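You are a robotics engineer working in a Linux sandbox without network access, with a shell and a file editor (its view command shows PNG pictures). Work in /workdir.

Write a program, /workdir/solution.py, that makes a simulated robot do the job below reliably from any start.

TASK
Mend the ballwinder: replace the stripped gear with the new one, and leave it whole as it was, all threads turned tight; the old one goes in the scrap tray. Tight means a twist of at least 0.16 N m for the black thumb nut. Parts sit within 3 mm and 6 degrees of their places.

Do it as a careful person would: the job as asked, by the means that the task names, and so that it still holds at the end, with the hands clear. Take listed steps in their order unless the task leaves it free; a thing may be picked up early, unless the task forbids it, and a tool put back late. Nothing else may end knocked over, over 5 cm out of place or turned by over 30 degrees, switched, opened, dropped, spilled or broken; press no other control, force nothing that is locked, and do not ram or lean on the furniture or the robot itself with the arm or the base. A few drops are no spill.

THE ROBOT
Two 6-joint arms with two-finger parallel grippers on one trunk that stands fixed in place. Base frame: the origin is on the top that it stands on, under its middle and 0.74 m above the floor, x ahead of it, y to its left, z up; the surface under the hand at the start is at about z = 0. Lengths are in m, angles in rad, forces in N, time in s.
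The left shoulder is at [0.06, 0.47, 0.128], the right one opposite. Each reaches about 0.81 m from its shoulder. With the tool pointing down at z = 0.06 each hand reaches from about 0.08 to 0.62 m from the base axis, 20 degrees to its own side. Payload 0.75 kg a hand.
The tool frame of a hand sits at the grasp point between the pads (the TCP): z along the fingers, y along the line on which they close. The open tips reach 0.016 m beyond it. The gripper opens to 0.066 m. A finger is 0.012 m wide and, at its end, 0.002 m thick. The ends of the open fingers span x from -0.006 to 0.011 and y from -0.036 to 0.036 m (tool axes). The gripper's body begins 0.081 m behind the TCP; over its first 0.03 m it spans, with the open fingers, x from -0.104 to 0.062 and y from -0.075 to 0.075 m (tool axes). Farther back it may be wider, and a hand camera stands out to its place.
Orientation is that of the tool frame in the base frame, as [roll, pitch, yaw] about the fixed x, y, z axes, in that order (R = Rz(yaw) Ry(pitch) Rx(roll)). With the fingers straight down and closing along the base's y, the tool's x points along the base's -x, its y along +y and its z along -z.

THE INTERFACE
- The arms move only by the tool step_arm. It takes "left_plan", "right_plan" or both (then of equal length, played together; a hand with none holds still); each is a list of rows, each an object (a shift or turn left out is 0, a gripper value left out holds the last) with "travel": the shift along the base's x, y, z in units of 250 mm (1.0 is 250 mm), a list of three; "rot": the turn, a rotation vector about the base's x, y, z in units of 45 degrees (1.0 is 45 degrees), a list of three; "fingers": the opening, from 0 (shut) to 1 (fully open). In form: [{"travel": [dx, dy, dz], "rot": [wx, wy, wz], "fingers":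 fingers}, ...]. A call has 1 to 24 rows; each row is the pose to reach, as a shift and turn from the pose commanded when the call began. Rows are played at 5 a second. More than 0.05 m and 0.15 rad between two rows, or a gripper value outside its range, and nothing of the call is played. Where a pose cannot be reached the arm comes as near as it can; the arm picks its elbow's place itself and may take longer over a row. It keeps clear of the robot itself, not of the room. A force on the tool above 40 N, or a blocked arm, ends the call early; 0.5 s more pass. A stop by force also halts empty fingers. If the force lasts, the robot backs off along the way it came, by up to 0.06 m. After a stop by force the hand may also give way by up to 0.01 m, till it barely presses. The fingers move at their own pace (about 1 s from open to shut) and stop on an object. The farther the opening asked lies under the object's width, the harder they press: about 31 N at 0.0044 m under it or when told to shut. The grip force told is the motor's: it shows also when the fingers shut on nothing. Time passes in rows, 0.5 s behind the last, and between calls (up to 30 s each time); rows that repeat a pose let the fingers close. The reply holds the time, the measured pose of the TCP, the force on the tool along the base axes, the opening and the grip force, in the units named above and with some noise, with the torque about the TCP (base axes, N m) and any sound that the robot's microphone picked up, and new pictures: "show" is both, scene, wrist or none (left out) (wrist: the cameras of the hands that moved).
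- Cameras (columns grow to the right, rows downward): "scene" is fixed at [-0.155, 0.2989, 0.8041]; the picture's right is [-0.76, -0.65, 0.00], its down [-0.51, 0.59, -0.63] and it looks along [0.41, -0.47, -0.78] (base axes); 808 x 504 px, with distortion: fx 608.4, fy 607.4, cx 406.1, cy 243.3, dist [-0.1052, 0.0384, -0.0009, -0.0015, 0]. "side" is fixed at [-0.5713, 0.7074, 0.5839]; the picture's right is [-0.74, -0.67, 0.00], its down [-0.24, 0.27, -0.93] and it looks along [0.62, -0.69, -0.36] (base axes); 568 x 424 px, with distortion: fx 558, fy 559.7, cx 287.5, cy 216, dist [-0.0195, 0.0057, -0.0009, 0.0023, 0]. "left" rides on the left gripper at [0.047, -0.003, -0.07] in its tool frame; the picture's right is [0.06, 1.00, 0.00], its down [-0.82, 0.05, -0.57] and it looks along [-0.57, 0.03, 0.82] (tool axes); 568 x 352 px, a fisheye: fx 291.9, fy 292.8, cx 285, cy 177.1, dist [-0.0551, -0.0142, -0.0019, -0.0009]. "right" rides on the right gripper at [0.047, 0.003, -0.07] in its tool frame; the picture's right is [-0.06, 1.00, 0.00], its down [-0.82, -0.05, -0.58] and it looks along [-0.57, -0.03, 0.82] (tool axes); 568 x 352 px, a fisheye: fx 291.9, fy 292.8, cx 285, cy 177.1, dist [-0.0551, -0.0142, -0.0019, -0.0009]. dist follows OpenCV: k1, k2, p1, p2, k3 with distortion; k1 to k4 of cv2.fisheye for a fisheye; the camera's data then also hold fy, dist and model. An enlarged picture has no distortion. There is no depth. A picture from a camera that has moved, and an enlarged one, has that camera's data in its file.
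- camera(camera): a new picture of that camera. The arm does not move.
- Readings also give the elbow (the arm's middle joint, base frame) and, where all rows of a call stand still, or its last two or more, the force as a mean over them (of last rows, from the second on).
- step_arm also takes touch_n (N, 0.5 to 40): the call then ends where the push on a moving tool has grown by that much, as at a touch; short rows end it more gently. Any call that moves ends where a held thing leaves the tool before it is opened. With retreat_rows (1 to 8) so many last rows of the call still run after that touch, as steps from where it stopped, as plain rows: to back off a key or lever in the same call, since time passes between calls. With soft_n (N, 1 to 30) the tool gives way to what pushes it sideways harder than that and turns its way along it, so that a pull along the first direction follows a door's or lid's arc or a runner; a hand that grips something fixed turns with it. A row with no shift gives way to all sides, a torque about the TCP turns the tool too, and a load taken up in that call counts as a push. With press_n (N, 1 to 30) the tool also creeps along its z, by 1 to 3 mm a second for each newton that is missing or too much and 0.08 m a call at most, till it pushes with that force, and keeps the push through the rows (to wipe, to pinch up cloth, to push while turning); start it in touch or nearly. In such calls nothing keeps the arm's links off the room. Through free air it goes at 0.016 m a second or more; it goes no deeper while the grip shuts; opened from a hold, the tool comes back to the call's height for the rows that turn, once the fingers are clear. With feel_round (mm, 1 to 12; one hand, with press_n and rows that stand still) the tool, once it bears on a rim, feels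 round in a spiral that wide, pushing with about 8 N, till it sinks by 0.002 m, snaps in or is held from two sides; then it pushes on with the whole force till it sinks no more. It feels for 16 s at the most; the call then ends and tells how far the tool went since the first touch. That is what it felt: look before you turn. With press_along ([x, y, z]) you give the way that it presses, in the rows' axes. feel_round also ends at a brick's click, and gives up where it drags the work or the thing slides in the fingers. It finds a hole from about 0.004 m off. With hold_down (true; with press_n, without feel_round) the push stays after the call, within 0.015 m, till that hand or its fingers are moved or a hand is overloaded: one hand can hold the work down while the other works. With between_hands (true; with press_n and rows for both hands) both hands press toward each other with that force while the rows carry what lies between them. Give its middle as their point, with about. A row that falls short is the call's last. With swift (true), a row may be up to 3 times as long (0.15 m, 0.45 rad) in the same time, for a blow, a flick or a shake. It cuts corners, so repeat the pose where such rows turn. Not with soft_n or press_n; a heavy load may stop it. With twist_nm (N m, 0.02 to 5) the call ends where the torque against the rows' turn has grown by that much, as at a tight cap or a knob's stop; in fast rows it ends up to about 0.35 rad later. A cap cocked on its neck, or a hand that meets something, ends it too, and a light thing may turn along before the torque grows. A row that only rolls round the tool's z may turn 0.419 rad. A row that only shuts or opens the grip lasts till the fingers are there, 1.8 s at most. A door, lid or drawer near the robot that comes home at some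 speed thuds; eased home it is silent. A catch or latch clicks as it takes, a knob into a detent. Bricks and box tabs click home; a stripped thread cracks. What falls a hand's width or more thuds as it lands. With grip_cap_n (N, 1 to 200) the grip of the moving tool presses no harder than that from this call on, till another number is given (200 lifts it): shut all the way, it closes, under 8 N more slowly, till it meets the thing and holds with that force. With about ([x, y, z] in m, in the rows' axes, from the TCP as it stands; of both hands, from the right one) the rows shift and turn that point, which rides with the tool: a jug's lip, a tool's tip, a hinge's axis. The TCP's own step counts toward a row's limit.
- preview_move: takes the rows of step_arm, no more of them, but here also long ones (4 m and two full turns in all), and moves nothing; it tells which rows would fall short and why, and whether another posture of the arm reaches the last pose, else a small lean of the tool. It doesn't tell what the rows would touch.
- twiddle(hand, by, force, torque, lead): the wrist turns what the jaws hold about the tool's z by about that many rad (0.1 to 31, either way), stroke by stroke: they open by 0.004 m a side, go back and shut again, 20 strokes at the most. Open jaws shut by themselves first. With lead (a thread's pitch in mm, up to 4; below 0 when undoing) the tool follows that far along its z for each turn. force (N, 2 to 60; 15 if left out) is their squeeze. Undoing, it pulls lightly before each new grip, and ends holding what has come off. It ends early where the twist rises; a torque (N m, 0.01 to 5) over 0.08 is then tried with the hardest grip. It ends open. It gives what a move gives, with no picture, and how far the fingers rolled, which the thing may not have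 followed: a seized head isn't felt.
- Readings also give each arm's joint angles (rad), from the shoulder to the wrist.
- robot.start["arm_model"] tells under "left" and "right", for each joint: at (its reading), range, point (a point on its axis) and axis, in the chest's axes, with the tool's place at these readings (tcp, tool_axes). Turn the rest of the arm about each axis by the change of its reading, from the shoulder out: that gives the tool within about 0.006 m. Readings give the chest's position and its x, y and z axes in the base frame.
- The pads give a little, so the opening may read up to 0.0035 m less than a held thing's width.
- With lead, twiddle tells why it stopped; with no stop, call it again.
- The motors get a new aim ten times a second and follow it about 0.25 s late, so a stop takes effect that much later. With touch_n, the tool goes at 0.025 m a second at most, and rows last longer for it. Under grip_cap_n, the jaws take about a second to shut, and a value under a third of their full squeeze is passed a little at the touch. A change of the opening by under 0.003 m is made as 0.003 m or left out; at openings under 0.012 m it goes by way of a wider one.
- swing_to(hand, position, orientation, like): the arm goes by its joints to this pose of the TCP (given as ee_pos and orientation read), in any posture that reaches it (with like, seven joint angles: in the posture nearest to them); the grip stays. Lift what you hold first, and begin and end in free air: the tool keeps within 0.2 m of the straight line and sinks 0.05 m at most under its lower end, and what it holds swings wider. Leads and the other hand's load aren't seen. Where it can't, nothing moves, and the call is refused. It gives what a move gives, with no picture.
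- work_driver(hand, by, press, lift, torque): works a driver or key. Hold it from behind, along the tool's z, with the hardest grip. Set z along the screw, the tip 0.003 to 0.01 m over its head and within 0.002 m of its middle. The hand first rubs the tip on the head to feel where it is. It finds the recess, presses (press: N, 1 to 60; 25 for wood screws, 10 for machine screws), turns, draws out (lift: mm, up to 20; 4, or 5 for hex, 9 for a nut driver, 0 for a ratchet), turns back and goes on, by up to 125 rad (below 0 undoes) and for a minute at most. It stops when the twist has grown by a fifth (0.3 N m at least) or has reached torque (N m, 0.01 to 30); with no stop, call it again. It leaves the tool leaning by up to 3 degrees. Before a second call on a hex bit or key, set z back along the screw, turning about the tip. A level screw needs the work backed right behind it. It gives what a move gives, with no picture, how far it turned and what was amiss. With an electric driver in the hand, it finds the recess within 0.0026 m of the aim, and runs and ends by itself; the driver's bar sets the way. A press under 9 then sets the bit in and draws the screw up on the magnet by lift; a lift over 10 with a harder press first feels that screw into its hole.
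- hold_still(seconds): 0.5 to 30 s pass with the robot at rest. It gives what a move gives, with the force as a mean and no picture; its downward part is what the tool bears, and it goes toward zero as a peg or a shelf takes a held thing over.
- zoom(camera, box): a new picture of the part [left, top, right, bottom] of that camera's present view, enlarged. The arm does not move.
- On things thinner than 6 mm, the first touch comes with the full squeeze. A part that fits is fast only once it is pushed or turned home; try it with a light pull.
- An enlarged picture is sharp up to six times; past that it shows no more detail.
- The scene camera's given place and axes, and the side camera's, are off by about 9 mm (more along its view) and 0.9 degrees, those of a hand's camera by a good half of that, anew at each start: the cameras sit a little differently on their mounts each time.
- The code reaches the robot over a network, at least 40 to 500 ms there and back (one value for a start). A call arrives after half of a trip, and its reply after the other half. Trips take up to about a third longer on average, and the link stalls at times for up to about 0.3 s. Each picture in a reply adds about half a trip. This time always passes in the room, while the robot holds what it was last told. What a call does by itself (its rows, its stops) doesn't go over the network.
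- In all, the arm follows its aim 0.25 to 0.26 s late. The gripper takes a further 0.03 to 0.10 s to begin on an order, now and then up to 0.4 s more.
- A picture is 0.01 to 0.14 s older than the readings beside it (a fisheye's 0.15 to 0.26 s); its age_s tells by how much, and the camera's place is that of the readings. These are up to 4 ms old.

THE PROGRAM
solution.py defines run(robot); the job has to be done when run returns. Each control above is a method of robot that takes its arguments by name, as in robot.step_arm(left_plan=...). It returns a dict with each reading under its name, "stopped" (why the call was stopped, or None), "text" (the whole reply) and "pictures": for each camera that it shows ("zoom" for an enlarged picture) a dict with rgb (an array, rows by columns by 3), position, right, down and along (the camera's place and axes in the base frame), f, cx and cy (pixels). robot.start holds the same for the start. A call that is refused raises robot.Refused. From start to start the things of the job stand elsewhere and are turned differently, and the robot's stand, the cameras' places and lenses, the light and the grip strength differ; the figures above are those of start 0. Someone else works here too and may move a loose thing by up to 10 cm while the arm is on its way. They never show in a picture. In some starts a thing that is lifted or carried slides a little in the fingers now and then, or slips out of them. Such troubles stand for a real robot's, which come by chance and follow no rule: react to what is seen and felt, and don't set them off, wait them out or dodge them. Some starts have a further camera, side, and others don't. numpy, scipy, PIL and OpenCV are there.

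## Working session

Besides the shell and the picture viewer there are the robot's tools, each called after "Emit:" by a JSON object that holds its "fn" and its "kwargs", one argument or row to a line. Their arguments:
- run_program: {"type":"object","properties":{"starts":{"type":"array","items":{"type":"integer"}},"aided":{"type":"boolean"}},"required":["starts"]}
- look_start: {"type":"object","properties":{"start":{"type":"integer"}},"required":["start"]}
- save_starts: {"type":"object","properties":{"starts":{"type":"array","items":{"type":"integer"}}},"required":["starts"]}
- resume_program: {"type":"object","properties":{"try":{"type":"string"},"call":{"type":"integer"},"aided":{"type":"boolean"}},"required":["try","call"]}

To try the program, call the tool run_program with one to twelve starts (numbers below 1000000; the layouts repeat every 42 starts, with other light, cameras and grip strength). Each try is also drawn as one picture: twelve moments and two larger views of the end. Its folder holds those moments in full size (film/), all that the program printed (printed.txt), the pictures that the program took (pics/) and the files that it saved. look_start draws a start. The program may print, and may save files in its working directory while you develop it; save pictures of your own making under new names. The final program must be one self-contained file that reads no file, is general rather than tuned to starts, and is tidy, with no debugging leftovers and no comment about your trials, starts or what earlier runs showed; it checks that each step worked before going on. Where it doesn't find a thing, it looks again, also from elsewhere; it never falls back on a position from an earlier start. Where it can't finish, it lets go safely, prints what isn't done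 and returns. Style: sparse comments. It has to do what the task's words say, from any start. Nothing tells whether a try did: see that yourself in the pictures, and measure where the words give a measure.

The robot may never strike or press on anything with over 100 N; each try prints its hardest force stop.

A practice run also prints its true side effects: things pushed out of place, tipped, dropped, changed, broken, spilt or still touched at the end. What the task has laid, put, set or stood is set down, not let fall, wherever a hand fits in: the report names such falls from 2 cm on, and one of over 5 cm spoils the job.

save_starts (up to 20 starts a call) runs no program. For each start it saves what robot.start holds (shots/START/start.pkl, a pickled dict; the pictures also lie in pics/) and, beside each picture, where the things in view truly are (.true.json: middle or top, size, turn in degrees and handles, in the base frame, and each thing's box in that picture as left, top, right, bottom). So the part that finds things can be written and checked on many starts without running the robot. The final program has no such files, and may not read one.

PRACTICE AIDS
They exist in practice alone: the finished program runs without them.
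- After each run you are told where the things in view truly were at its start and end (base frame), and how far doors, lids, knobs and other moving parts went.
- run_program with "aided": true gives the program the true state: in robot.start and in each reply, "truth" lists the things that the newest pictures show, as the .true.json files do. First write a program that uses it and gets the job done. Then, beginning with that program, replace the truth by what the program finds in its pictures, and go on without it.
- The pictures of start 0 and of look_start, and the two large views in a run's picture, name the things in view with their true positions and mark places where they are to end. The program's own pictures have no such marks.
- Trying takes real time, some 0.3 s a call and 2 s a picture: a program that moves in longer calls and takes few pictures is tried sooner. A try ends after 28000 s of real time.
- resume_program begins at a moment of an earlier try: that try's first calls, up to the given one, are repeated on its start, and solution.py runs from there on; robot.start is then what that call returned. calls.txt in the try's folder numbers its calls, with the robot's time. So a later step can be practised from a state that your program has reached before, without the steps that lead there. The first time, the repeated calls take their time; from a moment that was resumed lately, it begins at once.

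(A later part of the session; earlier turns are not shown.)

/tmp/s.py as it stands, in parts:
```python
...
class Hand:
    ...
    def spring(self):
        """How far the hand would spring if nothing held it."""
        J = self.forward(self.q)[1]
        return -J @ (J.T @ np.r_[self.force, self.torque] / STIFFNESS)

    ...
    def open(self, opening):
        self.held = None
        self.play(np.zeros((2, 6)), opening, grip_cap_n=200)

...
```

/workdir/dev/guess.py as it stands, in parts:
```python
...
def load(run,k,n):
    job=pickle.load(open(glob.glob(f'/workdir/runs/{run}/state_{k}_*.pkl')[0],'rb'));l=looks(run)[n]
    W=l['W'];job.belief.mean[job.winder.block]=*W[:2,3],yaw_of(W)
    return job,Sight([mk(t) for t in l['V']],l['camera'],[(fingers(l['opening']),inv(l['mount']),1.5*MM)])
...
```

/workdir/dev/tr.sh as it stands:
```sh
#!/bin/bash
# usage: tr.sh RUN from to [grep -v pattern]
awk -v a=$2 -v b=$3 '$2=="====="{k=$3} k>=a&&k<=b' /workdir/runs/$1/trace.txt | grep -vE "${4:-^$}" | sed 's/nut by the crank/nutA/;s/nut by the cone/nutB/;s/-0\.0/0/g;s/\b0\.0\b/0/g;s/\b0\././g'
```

```bash
cd /workdir && sed -n 330,600p src/f_job.py
```

```text
                ("fit the crank", lambda: self.refit(self.crank, self.press_home)),
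                ("fit the cone", lambda: self.refit(self.cone, self.press_home)),
                ("move the hands clear", self.finish)]

    def begin(self):
        self.survey()
        self.near, self.far = sorted(self.hands, key=lambda h: h.reach(self.nuts[0].pose) - h.reach(self.nuts[1].pose))
        self.outward = np.sign(self.winder.pose[0, 1])

    def finish(self):
        self.make_room()
        self.scrap()
        self.make_room()

    def remove(self, part, loosen):
        self.take_stock()
        if part.parent:
            (loosen if part.fast else self.pick_up)(part)
            self.put_down(part)

    def scrap(self):
        self.take_stock()
        if not self.in_tray(self.old.pose):
            self.pick_up(self.old)
            self.put_down(self.old)
        if self.old.lost or not self.in_tray(self.old.pose):
            raise Trouble("the stripped gear isn't seen in the tray")

    def refit(self, part, fasten):
        self.take_stock()
        if not (part.fast or self.seated(part, THREAD + 2.5 * MM if part in self.nuts else 3 * MM)):
            if tilt_of(part.pose) > FALLEN:
                raise Trouble(f"the {part.name} has fallen over")
            self.pick_up(part)
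            self.track(self.look(part.parent), part)
        fasten(part.parent if part.parent in self.hands else self.hand_for(part), part)
        if not self.seated(part, 3 * MM):
            raise Trouble(f"the {part.name} isn't seen on its seat")
        part.fast = True

    def seated(self, part, height):
        if part.parent is not self.winder or part.lost:
            return False
        turn = wrap(yaw_of(part.local), 2 * np.pi / len(part.headings)) if part.headings else 0
        return self.height(part) < height and max(tilt_of(part.pose), abs(turn)) < 5 * DEG

    def pull_against(self, hand, part, headings, holder, spot, facing, lean):
        """Pull a part off its shaft while the other hand holds the winder down."""
        tips = pose(np.array(spot) * MM, (0, lean * DEG, 0)) @ tool_at((0, 0, 0), facing * self.outward * DEG)
        self.set_tips_on(holder, lambda: self.winder.pose @ tips)
        self.reach_for(hand, part, headings)
        self.grip(hand, part)
        holder.press(HOLD)
        trace(self, "hand", holder, "push")  # DEV
        self.draw_up(hand, part, holder)
        holder.ease()
        holder.go(raised(holder.pose, 0.025), 0.06)
        self.rest(holder)

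    def pull_cone(self, cone):
        heading = 45 * self.outward - yaw_of(cone.local) / DEG
        self.pull_against(self.far, cone, [heading], self.near, (-47, 0, 70), 150, -28)

    def pull_crank(self, crank):
        self.pull_against(self.near, crank, None, self.far, (66, 0, 45), 30, 28)

    def roll_range(self, hand, nut, now=0.0):
        """The widest range of the wrist's roll that is free at the nut's stud, holding the roll now if it can."""
        p = apply(self.winder.pose @ nut.home, (0, 0, nut.tips))
        rolls, balls = np.arange(-2.8, 2.81, 0.1), hand.balls(0.034)[:HAND]
        posts = np.r_[BODY, self.leaflet + (0, 0, 0, 0.015)]
        room = [min(clearance(tool_at(p, hand.bearing(p) + roll), balls, posts), 5 * MM) for roll in rolls]
        return max((min(room[i:j + 1]) / MM + b - a - 0.01 * abs(a + b) - 3 * abs(now - np.clip(now, a, b)), a, b)
                   for i, a in enumerate(rolls) for j, b in enumerate(rolls) if i + 13 < j < i + 44)[1:]

    def reach_for_nut(self, hand, nut):
        """Bring the fingers round a nut on its stud, setting it there first if they hold it."""
        p = apply(self.winder.pose, nut.home[:3, 3])
        yaw = hand.bearing(p) + np.clip(0, *self.roll_range(hand, nut))
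        if hand.held:
            self.thread_on(nut, nut.entry, 0, 2.3, yaw - heading(self.winder.pose @ inv(nut.local)))
            nut.place(raised(self.winder.pose @ nut.home, THREAD), self.winder)
            hand.held = None
        else:
            self.make_room(hand)
            self.reach_for(hand, nut, [(yaw - yaw_of(nut.pose)) / DEG])
        hand.relax()

    def keep_up(self, hand, nut):
        """Lift the open fingertips where they have sunk to the bridge."""
        sunk = nut.home[2, 3] + TIP + 2 * MM - hand.pose[2, 3]
        if sunk > 0:
            hand.settle(raised(hand.pose, sunk + 3 * MM), 3 * MM, 2.5 * MM, 3 * DEG, 4)

    def wind_back(self, hand, nut, way, short=0):
        """Open round the nut, roll the wrist back and centre the fingers again; gives the turn then free that way."""
        free = lambda: np.array(self.roll_range(hand, nut, hand.roll(hand.pose)))[::way] - hand.roll(hand.pose)
        turn = free()[0] + way * short
        hand.ease()
        hand.open(nut.width + 11 * MM)
        self.keep_up(hand, nut)
        hand.spin(np.linspace(0, turn, int(abs(turn) / 0.44) + 2)[1:], nut.centre)
        self.locate(self.look_at_winder(hand), nut, sigmas([0.2, 0.2, 1.5], 0.3))
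        nut.local = raised(nut.home, max(self.height(nut), 0))
        reply, centred = hand.reply, tool_at(apply(nut.pose, (0, 0, nut.tips)), heading(hand.pose))
        if norm(gap(hand.pose, centred)[:2]) > 12 * MM:
            raise Trouble(f"the fingers have left the {nut.name}")
        self.keep_up(hand, nut)
        hand.settle(centred, 1.1 * MM, 2 * MM, 1 * DEG, 7)
        if hand.reply is not reply:
            hand.relax()
            self.keep_up(hand, nut)
        trace(self, "hand", hand, "wound h=%.1f" % (self.height(nut) / MM))  # DEV
        return free()[1]

    def stroke(self, hand, nut, turn, force, **options):
        """Turn the nut once. A loose nut follows a hand that drifts up, and isn't let go up there."""
        self.grip(hand, nut, force)
        start = hand.pose
        free = hand.spin(np.linspace(0, turn, 11)[1:], nut.centre, **options)
        trace(self, "drift", f(gap(start, hand.pose)[:3] / MM), "nut", f((apply(hand.pose @ inv(start), nut.centre) - nut.centre) / MM), "spring", f(hand.spring[:3] / MM), "W", f(self.winder.pose[:2, 3] / MM))  # DEV
        for _ in range(3 if self.height(nut) > THREAD - 1 * MM else 0):
            rise = gap(start, hand.pose)[2]
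            if rise > 4.5 * MM:
                nut.local = raised(nut.local, rise)
                self.draw_up(hand, nut)
                raise Trouble(f"the {nut.name} came off its stud")
            if rise > 2 * MM and hand.force[2] < 5:
                hand.go(raised(hand.pose, -2 * MM))
        return free

    def unscrew(self, nut):
        """Undo the nut by its thread's length and till it is seen to rise no more, and lift it off."""
        hand = self.hand_for(nut)
        self.reach_for_nut(hand, nut)
        self.stroke(hand, nut, min(self.wind_back(hand, nut, 1), 1), 200)
        undone, marks = max(self.height(nut) - 1.5 * MM, 0), []
        while undone < 2.5 * THREAD and len(marks) < 60:
            turn, height = self.wind_back(hand, nut, 1), self.height(nut)
            marks.append((undone, height))
            rose = height - np.interp(undone - 0.68 * MM, *np.transpose(marks), left=-MM) > 0.34 * MM
            if undone > THREAD and height > THREAD - 0.8 * MM and not rose:
                self.grip(hand, nut)
                return self.draw_up(hand, nut)
            self.stroke(hand, nut, turn, 15 if rose else 200)
            undone += turn * LEAD
        raise Trouble(f"the {nut.name} won't come off")

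    def pin_offset(self, sight, part, radius):
        """How far the tip of the part's pin is off its drawn place."""
        tip = Part("pin", "pale", Shape(0.4).ring(0, radius).solid(disc(-1, 0, radius)))
        drawn = raised(self.winder.pose @ part.home, part.entry)
        score, T = sight.match(tip, drawn, sigmas([0.8, 0.8, 0.05], 0.01), [part])
        trace(self, "pin", f(apply(inv(drawn), T[:3, 3]) / MM), "%.2f" % score)  # DEV
        return gap(drawn, T)[:2] * (score > 0.55)

    def thread_on(self, part, gate, depth, pin=None, yaw=None):
        """Lower the held part over its pins, trying a little aside where it lands on them."""
        hand, turns = part.parent, spins(1 if part.headings else 24) if yaw is None else [flat(0, 0, 0, yaw)]
        seat = self.carry(part, lambda: [self.winder.pose @ part.home @ turn for turn in turns],
                          part.entry + (0.045 if pin else 0.022))
        middle = self.pin_offset(self.look_at_winder(hand), part, pin) if pin else 0
        for offset in (SEARCH + (part.lead, 0)) @ flat(0, 0, 0, -heading(hand.pose))[:2, :2]:
            aim = lambda: flat(*middle + offset) @ seat()
            for height, across in ((part.entry + 12 * MM, 1.5), (gate + 8 * MM, 0.8)):
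                self.track(self.look_at_winder(hand), part)
                hand.settle(raised(aim(), height) @ inv(part.local), across * MM, 2.5 * MM, across * 0.6 * DEG, 4)
            self.lower(part, aim, depth, gate)
            self.track(self.look(hand), part)
            trace(self, "LANDED", fg(gap(seat(), part.pose)))  # DEV
            if self.height(part) < gate - 3 * MM and (part is not self.bridge or abs(part.pose[2, 0]) < 1.2 * DEG):
                return seat
            hand.ease()
            hand.go(raised(hand.pose, 0.016), 0.03)
        raise Trouble(f"the {part.name} won't go on")

    def let_seat(self, hand, part):
        if hand.held:
            gate = 18 * MM if part is self.bridge else part.entry
            self.lower(part, self.thread_on(part, gate, gate - 5 * MM), -3 * MM)
            self.track(self.look(hand), part)
            self.release(hand, part, self.winder)

    def screw_down(self, hand, nut):
        self.reach_for_nut(hand, nut)
        nut.fast, free, proofs, driven = True, True, 0, 0
        while driven < 2.5 * THREAD:
            turn = self.wind_back(hand, nut, -1, 0.8 * proofs)
            driven += max(-turn, 1) * LEAD
            free &= self.height(nut) + turn * LEAD > 1.2 * MM
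            if free:
                free = self.stroke(hand, nut, turn, 12, twist_nm=0.2)
            else:
                proofs = proofs + 1 if self.twist_tight(hand, nut, hand.roll(hand.pose) + turn) else 0
            if proofs == 2:
                self.release(hand, nut, self.winder)
                if self.seated(nut, 3 * MM):
                    return
                self.unscrew(nut)
                break
        raise Trouble(f"the {nut.name} won't screw down tight")

    def twist_tight(self, hand, nut, low):
        """Turn slowly with the full grip; true once the nut resists with the twist wanted."""
        self.grip(hand, nut)
        free = True
        for _ in range(14):
            left = hand.roll(hand.pose) - low
            if left < 0.05:
                break
            turn = min(left, 2.2 if free else 0.06)
            stop = {"twist_nm": 0.2} if free else {}
            free &= hand.spin(np.linspace(0, -turn, int(turn / 0.1) + 2)[1:], nut.centre, **stop)
            trace(self, "hand", hand, "twist")  # DEV
            if hand.torque[2] > TIGHT:
                hand.spin([0.02], nut.centre)
                return True
        return False

    def press_home(self, hand, part):
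        """Press till the part snaps in: by the grip, or failing that with the fingertips on top of it."""
        hand.snapped = False
        if hand.held:
            self.thread_on(part, part.entry, -3 * MM, 3.5 if part is self.crank else None)
            hand.press(28, till_snap=True)
            trace(self, "hand", hand, "SNAP %s h=%.1f" % (hand.snapped, self.height(part) / MM))  # DEV
            part.fast = hand.snapped
            hand.ease()
            self.track(self.look(hand), part)
            self.release(hand, part, self.winder)
        if not (hand.snapped or part.lost):
            crown = (0, 0, part.corners[np.hypot(*part.corners[:, :2].T) < 0.015, 2].max())
            tools = [tool_at(crown, yaw * DEG) for yaw in range(0, 360, 15)]
            self.make_room(hand)
            index, _ = self.roomiest(hand, [raised(part.pose @ T, 0.015) for T in tools], 0.03)
            self.set_tips_on(hand, lambda: flat(*part.pose[:3, 3], yaw_of(part.pose)) @ tools[index])
            hand.press(36, till_snap=True)
            trace(self, "hand", hand, "TIPS SNAP %s" % hand.snapped)  # DEV
            hand.ease()
            hand.go(raised(hand.pose, 0.03), 0.06)
            hand.open(0.04)
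            self.track(self.look_at_winder(hand), part)
            part.fast |= hand.snapped


def run(robot):
    job = Job(robot)
    steps = job.steps()
    for done, (_, step) in enumerate(steps):
        try:
            job.attempt(step)
        except Trouble:
            print("Not done: " + "; ".join(name for name, _ in steps[done:]) + ".")
            return job.let_go()
    print("The ballwinder is mended and the stripped gear is in the scrap tray.")
```

```bash
cd /workdir && cat dev/calls.py; cat dev/drive.py; cat src/devlog.py; ls runs/049_start42 | head -40; sed -n 1,5p runs/049_start42/calls.txt
```

```text
import sys; sys.path.insert(0,'/workdir/src')
from f_job import *
S=pickle.load(open(f'/workdir/runs/{sys.argv[1]}/spring.pkl','rb'));a,b=map(int,sys.argv[2:4])
for p,s in zip(S,S[1:]):
    n,k,sp,h,q,sl,st,T,F,M,J,stop,o=s
    if a<=n<=b: print(n,k[:4],'cmd',f(st[1:3]*1e3),'mv',f(gap(p[7],T)[1:3]*1e3),'z %.1f'%(T[2,3]*1e3-16),'dq',f((q-p[4])[[1,2,4]]*1e3),'sl',f(sl[[1,2,4]]*1e3),'tq',f((-J.T@np.r_[F,M]/STIFFNESS)[[1,2,4]]*1e3))
import sys; sys.path.insert(0,'/workdir/src')
import traceback,glob,shutil,os
from f_job import *
CUR=[0]
STATE=('parent','local','lost','fast','parked')
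def drive(robot,resume=None,stop=None,first=None,extra=None):
    t0=time.time();name='';i=-1
    if resume:
        path,=glob.glob('/workdir/runs/%s/state_%s_*.pkl'%resume);job=pickle.load(open(path,'rb'));k=resume[1];job.robot.r=robot;job.robot.Refused=robot.Refused;job.robot.start=robot.start;job.work=None
        for p,q in zip(job.parts,make_parts()): p.__dict__.update({a:b for a,b in q.__dict__.items() if a not in STATE})
    else: job=Job(Tap(robot));k=0
    try:
        if first: first(job)
        for i,(name,step) in enumerate(job.steps()):
            if i<k: continue
            if i>k: pickle.dump(job,open('state_%d_%d.pkl'%(i,job.robot.n),'wb'))
            if i==stop: break
            CUR[0]=i
            trace(job,'=====',i,name,'t=%.0f real=%.0f'%(job.robot.t,time.time()-t0));job.attempt(step)
        else: print('ALL DONE')
        if extra: extra(job)
    except Exception as e:
        trace(job,'FAILED',traceback.format_exc()[-900:]);print('FAILED in',i,name,repr(e)[:200])
    pickle.dump(SPRING,open('spring.pkl','wb'))
    print('real %.0f'%(time.time()-t0))

def dropper(plan):
    """plan: {step index: fraction of the first carry}; the fingers let go there, once"""
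    def first(job):
        play=Hand.play;todo=dict(plan)
        def hooked(h,steps,opening=None,**o):
            k=CUR[0]
            if h.held and k in todo and sys._getframe(1).f_code.co_name=='travel':
                n=max(int(todo.pop(k)*len(steps)),1);w=h.opening+.012
                play(h,steps[:n],opening,**o)
                trace(job,'DROP',h.held.name,f(apply(inv(job.winder.pose),h.held.pose[:3,3])/MM))
                return play(h,np.zeros((3,6)),[w,w,0])
            return play(h,steps,opening,**o)
        Hand.play=hooked
    return first
import numpy as np, pickle, time
from a_geom import *
f=lambda v:'['+' '.join('%.1f'%x for x in np.ravel(v))+']'
fg=lambda d:f(np.array(d)/([MM]*3+[DEG]*3))
NAMES={'base':'ballwinder base','tray':'scrap tray','cone':'winding cone','crank':'ballwinder crank','bridge':'bridge plate','nut by the crank':'black thumb nut','nut by the cone':'black thumb nut'}
MID={'cone':(0,0,.045),'crank':(0,-.0207,.024),'bridge':(0,0,.003),'tray':(0,0,.0125),'nut by the crank':(0,0,.0073),'nut by the cone':(0,0,.0073)}
T0=time.time()
def truerel(b,part,T):
    tr=b.robot.truth;B=tr.get('ballwinder base');c=tr.get(NAMES.get(part.name,part.name))
    if not B or not c: return ''
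    B=B[0];mine=apply(inv(b.winder.pose)@T,MID.get(part.name,(0,0,.01)));Wt=inv(flat(*B['centre'][:2],0,B['yaw']*DEG))
    t=min(c,key=lambda t:norm(apply(Wt,t['centre'])-mine))
    return 'true-est %s tilt %s'%(f((apply(Wt,t['centre'])-mine)/MM).replace('.0',''),t['tilt'])
def trace(b,tag,*a):
    if tag=='look':
        h,s,*a=a;a=[h.name[0]]+a
        with open('looks.pkl','ab') as o: pickle.dump(dict(n=b.robot.n,hand=h.name,camera=s.camera,mount=h.mount,opening=h.opening,W=b.winder.pose,q=h.q,reading=h.reading,parts={p.name:p.pose for p in b.others()},fitted=[p.name for p in b.parts if p.parent is b.winder],V=[(cv2.imencode('.jpg',v.rgb.astype(np.uint8),[1,93])[1],v.f,v.centre,v.dist) for v in s.views]),o)
    if tag in('locate','spot'):
        p,T,*a=a;a=[p.name,fg(gap(p.pose,T)) if p.local is not None else f(T[:3,3]/MM),*a,truerel(b,p,T)]
        with open('looks.pkl','ab') as o: pickle.dump(dict(n=b.robot.n,part=p.name,pose=T),o)
    if tag=='hand':
        h,*a=a;a=[*a,h.name[0],'tip',f(apply(inv(b.winder.pose)@h.pose,(.0025,0,.016))*1e3),'ax',f(h.pose[:2,2]/DEG),'roll %.1f'%h.roll(h.pose),'F',f(h.force),'Tz %.2f op %.1f'%(h.torque[2],h.opening*1e3)]
    with open('trace.txt','a') as o: print(b.robot.n,tag,*a,file=o)
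class Tap:
    def __init__(s,robot,n=0): s.r=robot;s.n=n;s.start=robot.start;s.Refused=robot.Refused;s.truth={};s.t=0
    def __getstate__(s): return dict(n=s.n,truth=s.truth,t=s.t)
    def __getattr__(s,k):
        if k.startswith('__') or k=='r': raise AttributeError(k)
        def call(**a):
            s.n+=1;r=getattr(s.r,k)(**a);new={};s.t=r.get('t',s.t)
            for t in r.get('truth') or []:
                if 'centre' in t: new.setdefault(t['name'],[]).append(t)
            s.truth.update(new)
            ex=[l for l in r['text'].split('\n') if l and not l.startswith(('left_','right_','chest','t:','taken','left joints','right joints','stops so far')) and 'times; it' not in l]
            if ex and k!='preview_move':
                with open('trace.txt','a') as o: print(s.n,'!!',k,' / '.join(ex)[:230].replace('; the commanded pose is now the measured one','='),file=o)
            return r
        return call
calls.txt
film
film.png
looks.pkl
pics
printed.txt
solution.py
spring.pkl
state_1_33.pkl
state_2_99.pkl
state_3_340.pkl
state_4_411.pkl
state_5_567.pkl
state_6_619.pkl
state_7_674.pkl
state_8_789.pkl
state_9_852.pkl
trace.txt
1 3.1 s step_arm
2 6.2 s step_arm
3 7.3 s hold_still
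4 7.5 s camera
5 7.8 s zoom
```

```bash
cd /workdir && dev/tr.sh 049_start69 9 9 'sink|look' | cut -c1-230 | head -n 70; echo; grep -n '!!' runs/049_start4[24]/trace.txt | cut -c1-250 | grep -v "twist\|torque" | head -20
```

```text
826 ===== 9 tighten the nutA t=936 real=1191
827 route left [183.6 212.4 64.5] roll -1.0 lack 0 z [104.5 104.5]
832 locate nutA [.5 -.6 1.1 0 0 0] 1.01 .95 True true-est [1.6 -.8 -1.2] tilt 0
836 locate nutA [-.2 0 -.3 0 0 0] .97 .95 True true-est [1.8 -.9 -.9] tilt 0
841 locate nutA [-.1 .2 -.1 0 0 -.1] .95 .94 True true-est [2.2 -1.1 -.9] tilt 0
846 hand round l tip [-167.5 35.2 6.5] ax [.1 0] roll -1.0 F [-1.4 1.7 -1.9] Tz 03 op 43.4
847 hand shut l tip [-167.1 35.3 6.7] ax [.1 -.1] roll -1.0 F [-1.8 3.4 -1.1] Tz 03 op 23.0
847 hand up l tip [-167.1 35.3 6.7] ax [.1 -.1] roll -1.0 F [-1.8 3.4 -1.1] Tz 03 op 23.0
851 locate nutA [-.2 -.3 -.1 -.2 .1 .3] .94 .95 True true-est [1.9 -.6 -1.6] tilt 0
851 route left [148.9 142.9 123.3] roll 0 lack 0 z [42.6 123.3]
852 DROP nutA [-156.3 30.4 34.6]
853 SETBACK the nutA slipped out of the fingers
855 route left [210.0 380.0 260.0] roll -.2 lack 0 z [98.3 260.0]
858 wood nutB .40 
858 route left [153.8 258.7 125.0] roll 0 lack 0 z [262.6 125.0]
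863 locate crank [-.6 -.9 .1 .3 .2 0] .85 .70 True true-est [.3 .2 .7] tilt 4
863 spot nutA [25.9 -27.4 -22.4 -5.5 102.3 84.1] tilt 90 .95 .85 true-est [3.1 .5 -1.2] tilt 90
863 spot nutA [26.1 -27.5 -22.5 -6.0 102.4 84.4] tilt 90 .93 .85 true-est [3 .4 -1.1] tilt 90
863 spot nutA [35.8 -12.5 -23.6 94.1 5.1 -53.9] tilt 90 .93 .71 true-est [5.5 -1.8 -.1] tilt 90
863 locate nutA [.1 .1 -9.2 -.1 .1 0] .22 .89 False true-est [-31.9 59.9 -34.1] tilt 90
863 route left [195.2 207.1 73.2] roll 0 lack 0 z [122.2 73.2]
868 spot nutA [.7 -.7 -.1 .2 -.1 .3] tilt 90 1.00 .85 true-est [2.4 -.1 -1.2] tilt 90
868 spot nutA [.8 -.9 -.4 .3 -.1 .5] tilt 90 .97 .86 true-est [2.2 -.2 -.8] tilt 90
868 spot nutA [10.3 12.0 -4.0 6.3 11.0 177.8] tilt 82 .96 .63 true-est [2.8 -2 1.8] tilt 90
868 locate nutA [0 0 0 0 0 0] .00 .00 False true-est [-32 60 -43.3] tilt 90
868 route left [209.1 179.0 74.4] roll -1.0 lack 0 z [73.7 74.4]
873 locate nutA [1.3 -.2 .5 -.1 .1 -.2] .95 .93 True true-est [2 -1.8 -1.7] tilt 90
878 locate nutA [.2 .1 -.2 -.4 .2 .4] .90 .95 True true-est [2.3 -2 -1.4] tilt 90
882 locate nutA [-.2 .4 -.5 -.1 0 -.3] .92 .97 True true-est [2.7 -1.8 -.9] tilt 90
883 hand round l tip [-136.6 62.0 7.5] ax [-.1 .2] roll -1.0 F [2.0 -3.5 -3.0] Tz .02 op 43.1
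884 hand shut l tip [-136.5 62.1 8.0] ax [-.1 .2] roll -1.0 F [2.1 -3.7 -.8] Tz .07 op 22.1
884 hand up l tip [-136.5 62.1 8.0] ax [-.1 .2] roll -1.0 F [2.1 -3.7 -.8] Tz .07 op 22.1
888 locate nutA [-.3 -.5 -.5 .3 -.2 .3] .97 .93 True true-est [2.2 -1.6 -1] tilt 90
888 place nutA [185.2 211.5] -165 31
888 route left [181.7 224.4 60.9] roll -.2 lack 0 z [62.5 62.5]
893 locate nutA [.1 -.3 0 0 -.1 -.1] .95 .93 True true-est [1.3 .3 -.2] tilt 139
906 locate nutA [10.3 -8.7 3.8 -3.1 1.1 8.9] .31 .36 False true-est [-7.2 -8 -6.8] tilt 180
906 locate nutA [.7 -43.1 -.4 -14.3 -5.4 -13.7] .21 .28 False true-est [-42.6 -1.2 -1.8] tilt 180
907 route left [156.0 271.7 125.0] roll 0 lack 0 z [50.6 125.0]
912 spot nutA [.5 3.9 -2.0 7.9 -56.3 155.9] tilt 179 1.21 .93 true-est [1.6 .5 .5] tilt 180
912 spot nutA [-.4 5.4 -17.3 -21.1 163.9 58.8] tilt 0 1.20 .85 true-est [3.1 1.3 1.1] tilt 180
912 spot nutA [-1.2 -3.5 -4.5 50.9 7.0 -13.0] tilt 89 1.11 .48 true-est [1.4 2.3 -4.4] tilt 180
912 locate nutA [0 .1 -9.0 -.1 0 0] .30 .88 False true-est [-67.9 35 -38.3] tilt 180
912 route left [171.7 241.9 67.5] roll 0 lack 0 z [124.9 67.5]
917 spot nutA [.1 .2 .3 .2 .2 0] tilt 179 1.15 .91 true-est [2 .4 .2] tilt 180
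917 spot nutA [-.6 1.4 -15.8 -180.0 0 1.4] tilt 1 1.17 .84 true-est [3.1 1 1.7] tilt 180
917 spot nutA [-8.9 11.2 -2.9 -85.8 -32.7 32.6] tilt 90 1.07 .43 true-est [7.3 4.6 -3.9] tilt 180
917 locate nutA [-.1 -.1 10.8 .2 -.1 0] .34 .81 False true-est [-68.1 35.1 -58.1] tilt 180
917 route left [187.2 224.3 64.2] roll 2.4 lack 0 z [65.3 64.2]
922 locate nutA [.2 0 .4 .7 .4 0] 1.01 .94 True true-est [1.5 -.1 -.2] tilt 180
927 locate nutA [-.5 -.1 .1 0 0 0] .93 .97 True true-est [1.4 .3 -.3] tilt 180
931 locate nutA [0 .1 -.7 -1.0 -.4 .1] .92 .97 True true-est [1.3 .2 .4] tilt 180
931 hand round l tip [-165.8 34.8 3.5] ax [-9.0 -38.1] roll 2.4 F [-.3 -1.1 2.7] Tz 01 op 43.1
932 hand shut l tip [-166.0 32.0 3.4] ax [-9.5 -38.2] roll 2.4 F [-1.0 -.5 5.0] Tz -.15 op 23.5
932 hand up l tip [-166.0 32.0 3.4] ax [-9.5 -38.2] roll 2.4 F [-1.0 -.5 5.0] Tz -.15 op 23.5
936 locate nutA [-.1 -.1 .5 .1 -.3 -.3] .82 .96 True true-est [1.2 .5 -1] tilt 180
936 place nutA [174.1 223.0] -166 32
936 route left [174.5 221.4 61.1] roll -.2 lack 0 z [53.1 61.1]
939 !! step_arm left hand out of reach, approached as far as the arm can: row 1 (row 1: the arm can't take that pose from this posture; short by .003 m and .105 rad)
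942 locate nutA [.2 -.6 -.2 .4 -.7 -1.3] .78 .95 True true-est [2.4 .7 -1.1] tilt 91
943 !! step_arm left hand out of reach, approached as far as the arm can: row 1 (row 1: the arm can't take that pose from this posture; short by .005 m and .035 rad)
944 !! step_arm left hand out of reach, approached as far as the arm can: row 1 (row 1: the arm can't take that pose from this posture; short by .004 m and .035 rad)
945 !! step_arm left hand out of reach, approached as far as the arm can: row 1 (row 1: the arm can't take that pose from this posture; short by .005 m and .035 rad)
946 !! step_arm left hand out of reach, approached as far as the arm can: row 1 (row 1: the arm can't take that pose from this posture; short by .007 m and .087 rad)
947 !! step_arm left hand out of reach, approached as far as the arm can: row 1 (row 1: the arm can't take that pose from this posture; short by .005 m and .07 rad)
948 !! step_arm left hand out of reach, approached as far as the arm can: row 1 (row 1: the arm can't take that pose from this posture; short by .005 m and .07 rad)
949 !! step_arm left hand out of reach, approached as far as the arm can: row 1 (row 1: the arm can't take that pose from this posture; short by .006 m and .07 rad)
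950 !! step_arm left hand out of reach, approached as far as the arm can: row 1 (row 1: the arm can't take that pose from this posture; short by .006 m and .07 rad)
951 !! step_arm left hand out of reach, approached as far as the arm can: row 1 (row 1: the arm can't take that pose from this posture; short by .006 m and .07 rad)
952 !! step_arm left hand out of reach, approached as far as the arm can: row 1 (row 1: the arm can't take that pose from this posture; short by .005 m and .07 rad)

runs/049_start42/trace.txt:35:68 !! step_arm heard: pop
runs/049_start42/trace.txt:166:302 !! step_arm right hand out of reach, approached as far as the arm can: row 17 (row 17: the arm can't take that pose from this posture; short by 0.011 m and 0.14 rad)
runs/049_start42/trace.txt:177:319 !! step_arm right hand out of reach, approached as far as the arm can: row 2 (row 2: the arm can't take that pose from this posture; short by 0.012 m and 0.105 rad)
runs/049_start42/trace.txt:180:322 !! step_arm right hand out of reach, approached as far as the arm can: row 3 (row 3: joint 4, 6 at its end (1 is at the shoulder); short by 0.028 m and 0.14 rad)
runs/049_start42/trace.txt:183:325 !! step_arm right hand out of reach, approached as far as the arm can: row 1 (row 1: joint 4, 6 at its end (1 is at the shoulder); short by 0.023 m and 0.105 rad)
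runs/049_start42/trace.txt:186:328 !! step_arm right hand out of reach, approached as far as the arm can: row 1 (row 1: joint 4, 6 at its end (1 is at the shoulder); short by 0.022 m and 0.122 rad)
runs/049_start42/trace.txt:218:378 !! step_arm heard: pop
runs/049_start42/trace.txt:411:701 !! step_arm heard: thud
runs/049_start42/trace.txt:566:928 !! step_arm left hand out of reach, approached as far as the arm can: row 1 (row 1: the arm can't take that pose from this posture; short by 0.004 m and 0.035 rad)
runs/049_start42/trace.txt:609:984 !! step_arm left hand out of reach, approached as far as the arm can: row 2 (row 2: the arm can't take that pose from this posture; short by 0.009 m and 0.105 rad)
runs/049_start42/trace.txt:611:986 !! step_arm left hand out of reach, approached as far as the arm can: row 2 (row 2: the arm can't take that pose from this posture; short by 0.008 m and 0.0 rad)
runs/049_start42/trace.txt:613:987 !! step_arm left hand out of reach, approached as far as the arm can: row 1 (row 1: the arm can't take that pose from this posture; short by 0.018 m and 0.0 rad)
runs/049_start42/trace.txt:615:989 !! step_arm left hand out of reach, approached as far as the arm can: row 1 (row 1: the arm can't take that pose from this posture; short by 0.006 m and 0.0 rad)
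runs/049_start42/trace.txt:617:990 !! step_arm left hand out of reach, approached as far as the arm can: row 1 (row 1: the arm can't take that pose from this posture; short by 0.019 m and 0.0 rad)
runs/049_start42/trace.txt:619:992 !! step_arm left hand out of reach, approached as far as the arm can: row 1 (row 1: the arm can't take that pose from this posture; short by 0.004 m and 0.0 rad)
runs/049_start42/trace.txt:621:993 !! step_arm left hand out of reach, approached as far as the arm can: row 1 (row 1: the arm can't take that pose from this posture; short by 0.019 m and 0.0 rad)
runs/049_start42/trace.txt:623:995 !! step_arm left hand out of reach, approached as far as the arm can: row 1 (row 1: the arm can't take that pose from this posture; short by 0.007 m and 0.0 rad)
runs/049_start42/trace.txt:625:996 !! step_arm left hand out of reach, approached as far as the arm can: row 1 (row 1: the arm can't take that pose from this posture; short by 0.019 m and 0.0 rad)
runs/049_start42/trace.txt:627:998 !! step_arm left hand out of reach, approached as far as the arm can: row 1 (row 1: the arm can't take that pose from this posture; short by 0.006 m and 0.0 rad)
runs/049_start42/trace.txt:629:999 !! step_arm left hand out of reach, approached as far as the arm can: row 1 (row 1: the arm can't take that pose from this posture; short by 0.024 m and 0.122 rad)
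```

```bash
cd /workdir && cat > dev/joints.py <<'E'
import sys; sys.path.insert(0,'/workdir/src')
from f_job import *
S=pickle.load(open(f'/workdir/runs/{sys.argv[1]}/spring.pkl','rb'));a,b=map(int,sys.argv[2:4])
for s in S:
    n,k,sp,h,q,sl,st,T,F,M,J,stop,o=s
    if a<=n<=b: print(n,h[0],k[:6],'q',np.round(q,2),'p',f(T[:3,3]*1e3),'ax',np.round(T[:3,2],2),(stop or '')[:30])
E
python3 dev/joints.py 049_start42 905 934; echo; python3 dev/joints.py 049_start42 964 1000; echo; python3 dev/joints.py 049_start69 934 950; echo;  python3 dev/joints.py 049_start42 298 332
python3 - <<'E'
import pickle,glob,numpy as np
s=pickle.load(open(sorted(glob.glob('/workdir/shots/*/start.pkl'))[0],'rb'))
for h in ('left','right'):
    m=s['arm_model'][h]
    for k in m: print(h,k,np.round(m[k],3).tolist())
E
```

```text
905 l hooked q [ 0.78 -0.01  2.71  2.17  0.44  0.61] p [212.1 198.3 13.9] ax [ 0.12 -0.68 -0.73] 
906 l hooked q [ 0.8  -0.11  2.7   1.94  0.39  0.85] p [205.4 200.7 28.8] ax [ 0.11 -0.66 -0.74] 
910 l hooked q [ 1.23 -0.25  2.48 -0.38  0.62  1.14] p [196.6 216.7 66.4] ax [ 0.35 -0.2  -0.91] 
911 l hooked q [ 0.93 -0.42  2.77  1.37  0.24 -1.44] p [176.2 218.2 68.3] ax [ 0.16 -0.65 -0.74] 
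912 l hooked q [ 0.95 -0.4   2.89  2.27  0.3  -2.4 ] p [166.1 222.0 61.0] ax [ 0.19 -0.73 -0.65] 
916 l hooked q [ 0.95 -0.27  2.91  2.57  0.42 -2.71] p [166.4 222.5 38.8] ax [ 0.2  -0.73 -0.66] 
917 l hooked q [ 0.95 -0.24  2.92  2.59  0.44 -2.74] p [165.2 222.8 35.5] ax [ 0.19 -0.73 -0.65] 
918 l hooked q [ 0.95 -0.22  2.92  2.62  0.46 -2.77] p [165.1 222.5 32.3] ax [ 0.19 -0.73 -0.65] 
919 l hooked q [ 0.94 -0.19  2.93  2.65  0.5  -2.81] p [165.8 223.4 28.5] ax [ 0.19 -0.73 -0.65] 
920 l hooked q [ 0.94 -0.16  2.93  2.69  0.52 -2.85] p [166.5 223.1 24.7] ax [ 0.2  -0.73 -0.65] 
921 l hooked q [ 0.94 -0.15  2.93  2.68  0.53 -2.85] p [165.4 223.2 22.4] ax [ 0.19 -0.73 -0.66] 
922 l hooked q [ 0.94 -0.15  2.93  2.68  0.53 -2.85] p [165.4 223.0 22.5] ax [ 0.19 -0.73 -0.65] 
923 l hooked q [ 0.94 -0.15  2.93  2.68  0.53 -2.85] p [165.2 223.6 21.9] ax [ 0.19 -0.73 -0.66] 
927 l hooked q [ 0.95 -0.37  2.9   2.35  0.33 -2.48] p [165.1 224.4 52.8] ax [ 0.19 -0.73 -0.66] 
928 l hooked q [ 0.98 -0.45  2.86  1.81  0.19 -1.9 ] p [163.0 230.7 57.7] ax [ 0.19 -0.67 -0.72] 
929 l hooked q [ 0.99 -0.45  2.86  1.81  0.19 -1.9 ] p [162.9 230.8 57.7] ax [ 0.19 -0.67 -0.72] 
930 l hooked q [ 0.98 -0.64  2.78  0.78  0.29 -0.85] p [164.0 232.7 98.1] ax [ 0.2  -0.67 -0.72] 
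931 l hooked q [ 0.66 -0.47  1.95 -0.03  1.79 -0.01] p [216.5 365.7 251.2] ax [-0.05  0.18 -0.98] 
932 l hooked q [ 0.55 -0.4   1.89  0.03  1.94 -0.12] p [213.5 379.7 259.6] ax [-0.23  0.21 -0.95] 
934 l hooked q [ 1.17 -0.46  2.28  0.08  1.29  0.5 ] p [135.0 269.3 148.0] ax [ 0. -0. -1.] 

965 l hooked q [ 0.97 -0.37  2.79  1.68  0.3  -1.83] p [155.1 208.2 62.7] ax [ 0.08 -0.69 -0.72] 
966 l hooked q [ 0.96 -0.4   2.9   2.37  0.32 -2.48] p [165.5 220.5 62.4] ax [ 0.2  -0.74 -0.64] 
970 l hooked q [ 0.95 -0.23  2.91  2.62  0.45 -2.77] p [166.5 221.9 35.5] ax [ 0.2  -0.73 -0.65] 
971 l hooked q [ 0.94 -0.2   2.92  2.64  0.49 -2.81] p [166.9 222.0 32.2] ax [ 0.2  -0.74 -0.65] 
972 l hooked q [ 0.94 -0.18  2.92  2.67  0.51 -2.83] p [167.3 221.3 28.9] ax [ 0.2  -0.73 -0.65] 
973 l hooked q [ 0.94 -0.15  2.92  2.69  0.53 -2.86] p [167.2 220.6 25.9] ax [ 0.2  -0.74 -0.65] 
974 l hooked q [ 0.95 -0.13  2.92  2.71  0.55 -2.88] p [166.4 219.8 23.1] ax [ 0.19 -0.74 -0.65] 
975 l hooked q [ 0.95 -0.12  2.92  2.72  0.56 -2.89] p [165.7 220.3 21.9] ax [ 0.19 -0.74 -0.65] 
976 l hooked q [ 0.95 -0.11  2.93  2.73  0.56 -2.9 ] p [166.0 221.3 20.1] ax [ 0.19 -0.73 -0.65] 
977 l hooked q [ 0.94 -0.1   2.93  2.72  0.59 -2.91] p [166.4 220.3 20.1] ax [ 0.19 -0.74 -0.64] 
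978 l hooked q [ 0.94 -0.1   2.93  2.74  0.59 -2.92] p [167.3 220.3 20.1] ax [ 0.2  -0.74 -0.64] 
979 l hooked q [ 0.94 -0.1   2.93  2.74  0.6  -2.92] p [168.0 219.9 20.8] ax [ 0.2  -0.74 -0.64] 
983 l hooked q [ 0.94 -0.35  2.9   2.43  0.37 -2.58] p [167.1 223.0 52.9] ax [ 0.2  -0.74 -0.64] 
984 l hooked q [ 1.09 -0.47  2.85  2.1   0.06 -2.07] p [164.5 227.3 62.1] ax [ 0.25 -0.65 -0.71] 
985 l hooked q [ 1.09 -0.47  2.85  2.13  0.05 -2.1 ] p [164.8 227.2 62.3] ax [ 0.26 -0.65 -0.71] 
986 l hooked q [ 1.1  -0.49  2.85  1.95  0.04 -1.91] p [163.2 226.3 67.7] ax [ 0.26 -0.66 -0.71] 
987 l hooked q [ 1.1  -0.5   2.85  1.92  0.04 -1.89] p [163.2 226.4 68.2] ax [ 0.26 -0.66 -0.7 ] 
988 l hooked q [ 1.1  -0.5   2.85  1.92  0.04 -1.89] p [163.2 226.4 68.2] ax [ 0.26 -0.66 -0.7 ] 
989 l hooked q [ 1.11 -0.5   2.85  1.96  0.03 -1.92] p [163.5 225.7 69.8] ax [ 0.27 -0.66 -0.7 ] 
990 l hooked q [ 1.12 -0.5   2.85  2.    0.02 -1.96] p [163.4 225.4 70.3] ax [ 0.27 -0.66 -0.7 ] 
991 l hooked q [ 1.12 -0.5   2.85  2.    0.02 -1.96] p [163.4 225.4 70.3] ax [ 0.27 -0.66 -0.7 ] 
992 l hooked q [ 1.12 -0.51  2.85  2.02  0.02 -1.98] p [163.6 225.0 71.7] ax [ 0.27 -0.66 -0.7 ] 
993 l hooked q [ 1.12 -0.51  2.84  1.78  0.02 -1.73] p [163.4 225.3 72.3] ax [ 0.27 -0.66 -0.7 ] 
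994 l hooked q [ 1.12 -0.51  2.84  1.78  0.02 -1.73] p [163.4 225.3 72.3] ax [ 0.27 -0.66 -0.7 ] 
995 l hooked q [ 1.12 -0.51  2.84  1.82  0.02 -1.78] p [163.6 225.0 72.8] ax [ 0.27 -0.66 -0.7 ] 
996 l hooked q [ 1.12 -0.51  2.84  2.17  0.01 -2.12] p [164.4 224.1 73.8] ax [ 0.28 -0.67 -0.69] 
997 l hooked q [ 1.12 -0.51  2.84  2.17  0.01 -2.12] p [164.4 224.1 73.8] ax [ 0.28 -0.67 -0.69] 
998 l hooked q [ 1.12 -0.51  2.84  2.17  0.01 -2.12] p [164.4 224.1 73.8] ax [ 0.28 -0.67 -0.69] 
999 l hooked q [ 1.12 -0.51  2.84  2.17  0.01 -2.12] p [164.4 224.1 73.8] ax [ 0.28 -0.67 -0.69] 
1000 l hooked q [ 1.12 -0.51  2.84  2.17  0.01 -2.12] p [164.4 224.1 73.8] ax [ 0.28 -0.67 -0.69] 

937 l hooked q [ 1.4  -0.32  2.61 -0.66  0.56  1.16] p [165.0 213.0 64.5] ax [ 0.35 -0.34 -0.87] 
938 l hooked q [ 1.23 -0.46  2.82 -1.6   0.08  1.64] p [161.6 214.5 69.7] ax [ 0.27 -0.64 -0.71] 
939 l hooked q [ 1.23 -0.46  2.83 -1.77  0.06  1.79] p [160.5 214.2 70.0] ax [ 0.26 -0.65 -0.71] 
943 l hooked q [ 1.22 -0.46  2.83 -1.76  0.06  1.78] p [160.4 216.9 66.6] ax [ 0.26 -0.65 -0.72] 
944 l hooked q [ 1.21 -0.46  2.83 -1.94  0.05  1.95] p [160.3 218.0 66.0] ax [ 0.26 -0.65 -0.72] 
945 l hooked q [ 1.21 -0.46  2.83 -2.02  0.05  2.03] p [160.1 218.7 64.8] ax [ 0.26 -0.65 -0.72] 
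946 l hooked q [ 1.21 -0.46  2.84 -2.41  0.05  2.41] p [160.4 220.0 63.5] ax [ 0.26 -0.65 -0.72] 
947 l hooked q [ 1.21 -0.46  2.84 -2.41  0.05  2.41] p [160.3 220.0 63.4] ax [ 0.26 -0.65 -0.72] 
948 l hooked q [ 1.21 -0.46  2.84 -2.44  0.05  2.44] p [159.2 219.8 63.6] ax [ 0.25 -0.65 -0.72] 
949 l hooked q [ 1.21 -0.45  2.85 -2.74  0.06  2.74] p [159.4 221.4 61.6] ax [ 0.26 -0.65 -0.72] 
950 l hooked q [ 1.21 -0.45  2.85 -2.78  0.05  2.77] p [158.9 221.6 61.1] ax [ 0.25 -0.64 -0.72] 

298 r hooked q [1.24 0.27 1.87 0.04 0.99 1.49] p [184.7 -94.2 44.0] ax [-0.    0.01 -1.  ] 
302 r hooked q [ 1.66 -0.17  2.54 -0.7   0.02  0.78] p [28.5 -115.0 73.0] ax [-0.05  0.67 -0.74] 
303 r hooked q [ 1.62 -0.14  2.66 -0.51 -0.31  0.39] p [9.3 -125.0 65.1] ax [-0.2   0.74 -0.64] 
307 r hooked q [ 1.61 -0.01  2.68 -0.33 -0.43  0.2 ] p [11.5 -126.5 36.2] ax [-0.19  0.74 -0.65] 
308 r hooked q [ 1.61 -0.    2.68 -0.33 -0.43  0.19] p [11.2 -126.5 35.0] ax [-0.19  0.74 -0.65] 
309 r hooked q [ 1.61  0.02  2.68 -0.31 -0.45  0.17] p [9.4 -126.2 30.8] ax [-0.19  0.74 -0.65] 
310 r hooked q [ 1.61  0.03  2.68 -0.31 -0.47  0.16] p [8.8 -126.4 26.8] ax [-0.2   0.73 -0.65] 
311 r hooked q [ 1.61  0.05  2.68 -0.3  -0.49  0.15] p [8.7 -125.7 23.0] ax [-0.2   0.73 -0.65] 
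312 r hooked q [ 1.61  0.06  2.68 -0.3  -0.5   0.15] p [8.7 -124.9 23.1] ax [-0.21  0.74 -0.64] 
313 r hooked q [ 1.61  0.06  2.68 -0.29 -0.5   0.14] p [9.4 -124.5 22.9] ax [-0.2   0.74 -0.64] 
314 r hooked q [ 1.61  0.06  2.68 -0.28 -0.51  0.14] p [9.3 -123.6 23.5] ax [-0.2   0.74 -0.64] 
318 r hooked q [ 1.61 -0.06  2.66 -0.4  -0.38  0.27] p [8.8 -122.1 50.7] ax [-0.2   0.74 -0.64] 
319 r hooked q [ 1.64 -0.17  2.61 -0.98 -0.1   0.89] p [15.0 -132.1 61.2] ax [-0.14  0.66 -0.74] 
320 r hooked q [ 1.64 -0.17  2.61 -1.   -0.1   0.9 ] p [15.1 -132.1 61.1] ax [-0.14  0.66 -0.74] 
321 r hooked q [ 1.63 -0.3   2.54 -2.61 -0.19  2.52] p [15.5 -132.3 101.1] ax [-0.14  0.65 -0.74] 
322 r hooked q [ 1.57 -0.47  2.49 -3.07 -0.56  3.06] p [52.1 -171.2 129.7] ax [-0.03  0.54 -0.84] 
323 r hooked q [ 1.57 -0.47  2.49 -3.07 -0.56  3.07] p [52.2 -171.3 129.7] ax [-0.03  0.54 -0.84] 
324 r hooked q [ 1.56 -0.53  2.38 -3.06 -0.72  3.06] p [53.7 -170.5 168.7] ax [-0.03  0.54 -0.84] 
325 r hooked q [ 1.55 -0.54  2.38 -3.06 -0.74  3.06] p [56.2 -173.4 171.0] ax [-0.03  0.53 -0.85] 
326 r hooked q [ 1.55 -0.54  2.38 -3.06 -0.74  3.06] p [56.2 -173.4 171.3] ax [-0.03  0.53 -0.85] 
327 r hooked q [ 1.54 -0.58  2.26 -3.06 -0.89  3.06] p [57.9 -174.5 215.5] ax [-0.02  0.54 -0.84] 
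328 r hooked q [ 1.54 -0.58  2.26 -3.06 -0.89  3.06] p [58.8 -175.5 216.0] ax [-0.03  0.54 -0.84] 
331 r hooked q [ 1.64 -0.24  2.14  0.03  1.24  0.01] p [38.6 -200.3 138.8] ax [-0.   -0.02 -1.  ] 
332 r hooked q [ 1.7  -0.16  2.11  0.04  1.17 -0.  ] p [18.2 -180.2 124.7] ax [-0. -0. -1.] 
left at [0.909, 0.291, 0.0, 1.23, 0.001, 1.638, 0.903]
left range [[-3.054, 3.054], [-1.815, 1.222], [0.0, 0.0], [0.035, 3.107], [-3.054, 3.054], [-1.833, 2.199], [-3.054, 3.054]]
left point [[0.06, 0.47, -0.048], [0.06, 0.47, 0.0], [0.06, 0.47, 0.0], [0.148, 0.357, 0.27], [0.271, 0.2, 0.28], [0.332, 0.121, 0.285], [0.331, 0.122, 0.18]]
left axis [[0.0, 0.0, -1.0], [0.789, 0.614, 0.0], [0.0, 0.0, 0.0], [0.789, 0.614, 0.0], [-0.614, 0.788, -0.049], [0.789, 0.614, -0.001], [0.012, -0.014, 1.0]]Traceback (most recent call last):
  File "<stdin>", line 5, in <module>
    return _wrapfunc(a, 'round', decimals=decimals, out=out)
    return _wrapit(obj, method, *args, **kwds)
    result = getattr(arr, method)(*args, **kwds)
numpy._core._exceptions._UFuncOutputCastingError: Cannot cast ufunc 'multiply' output from dtype('float64') to dtype('bool') with casting rule 'same_kind'
```

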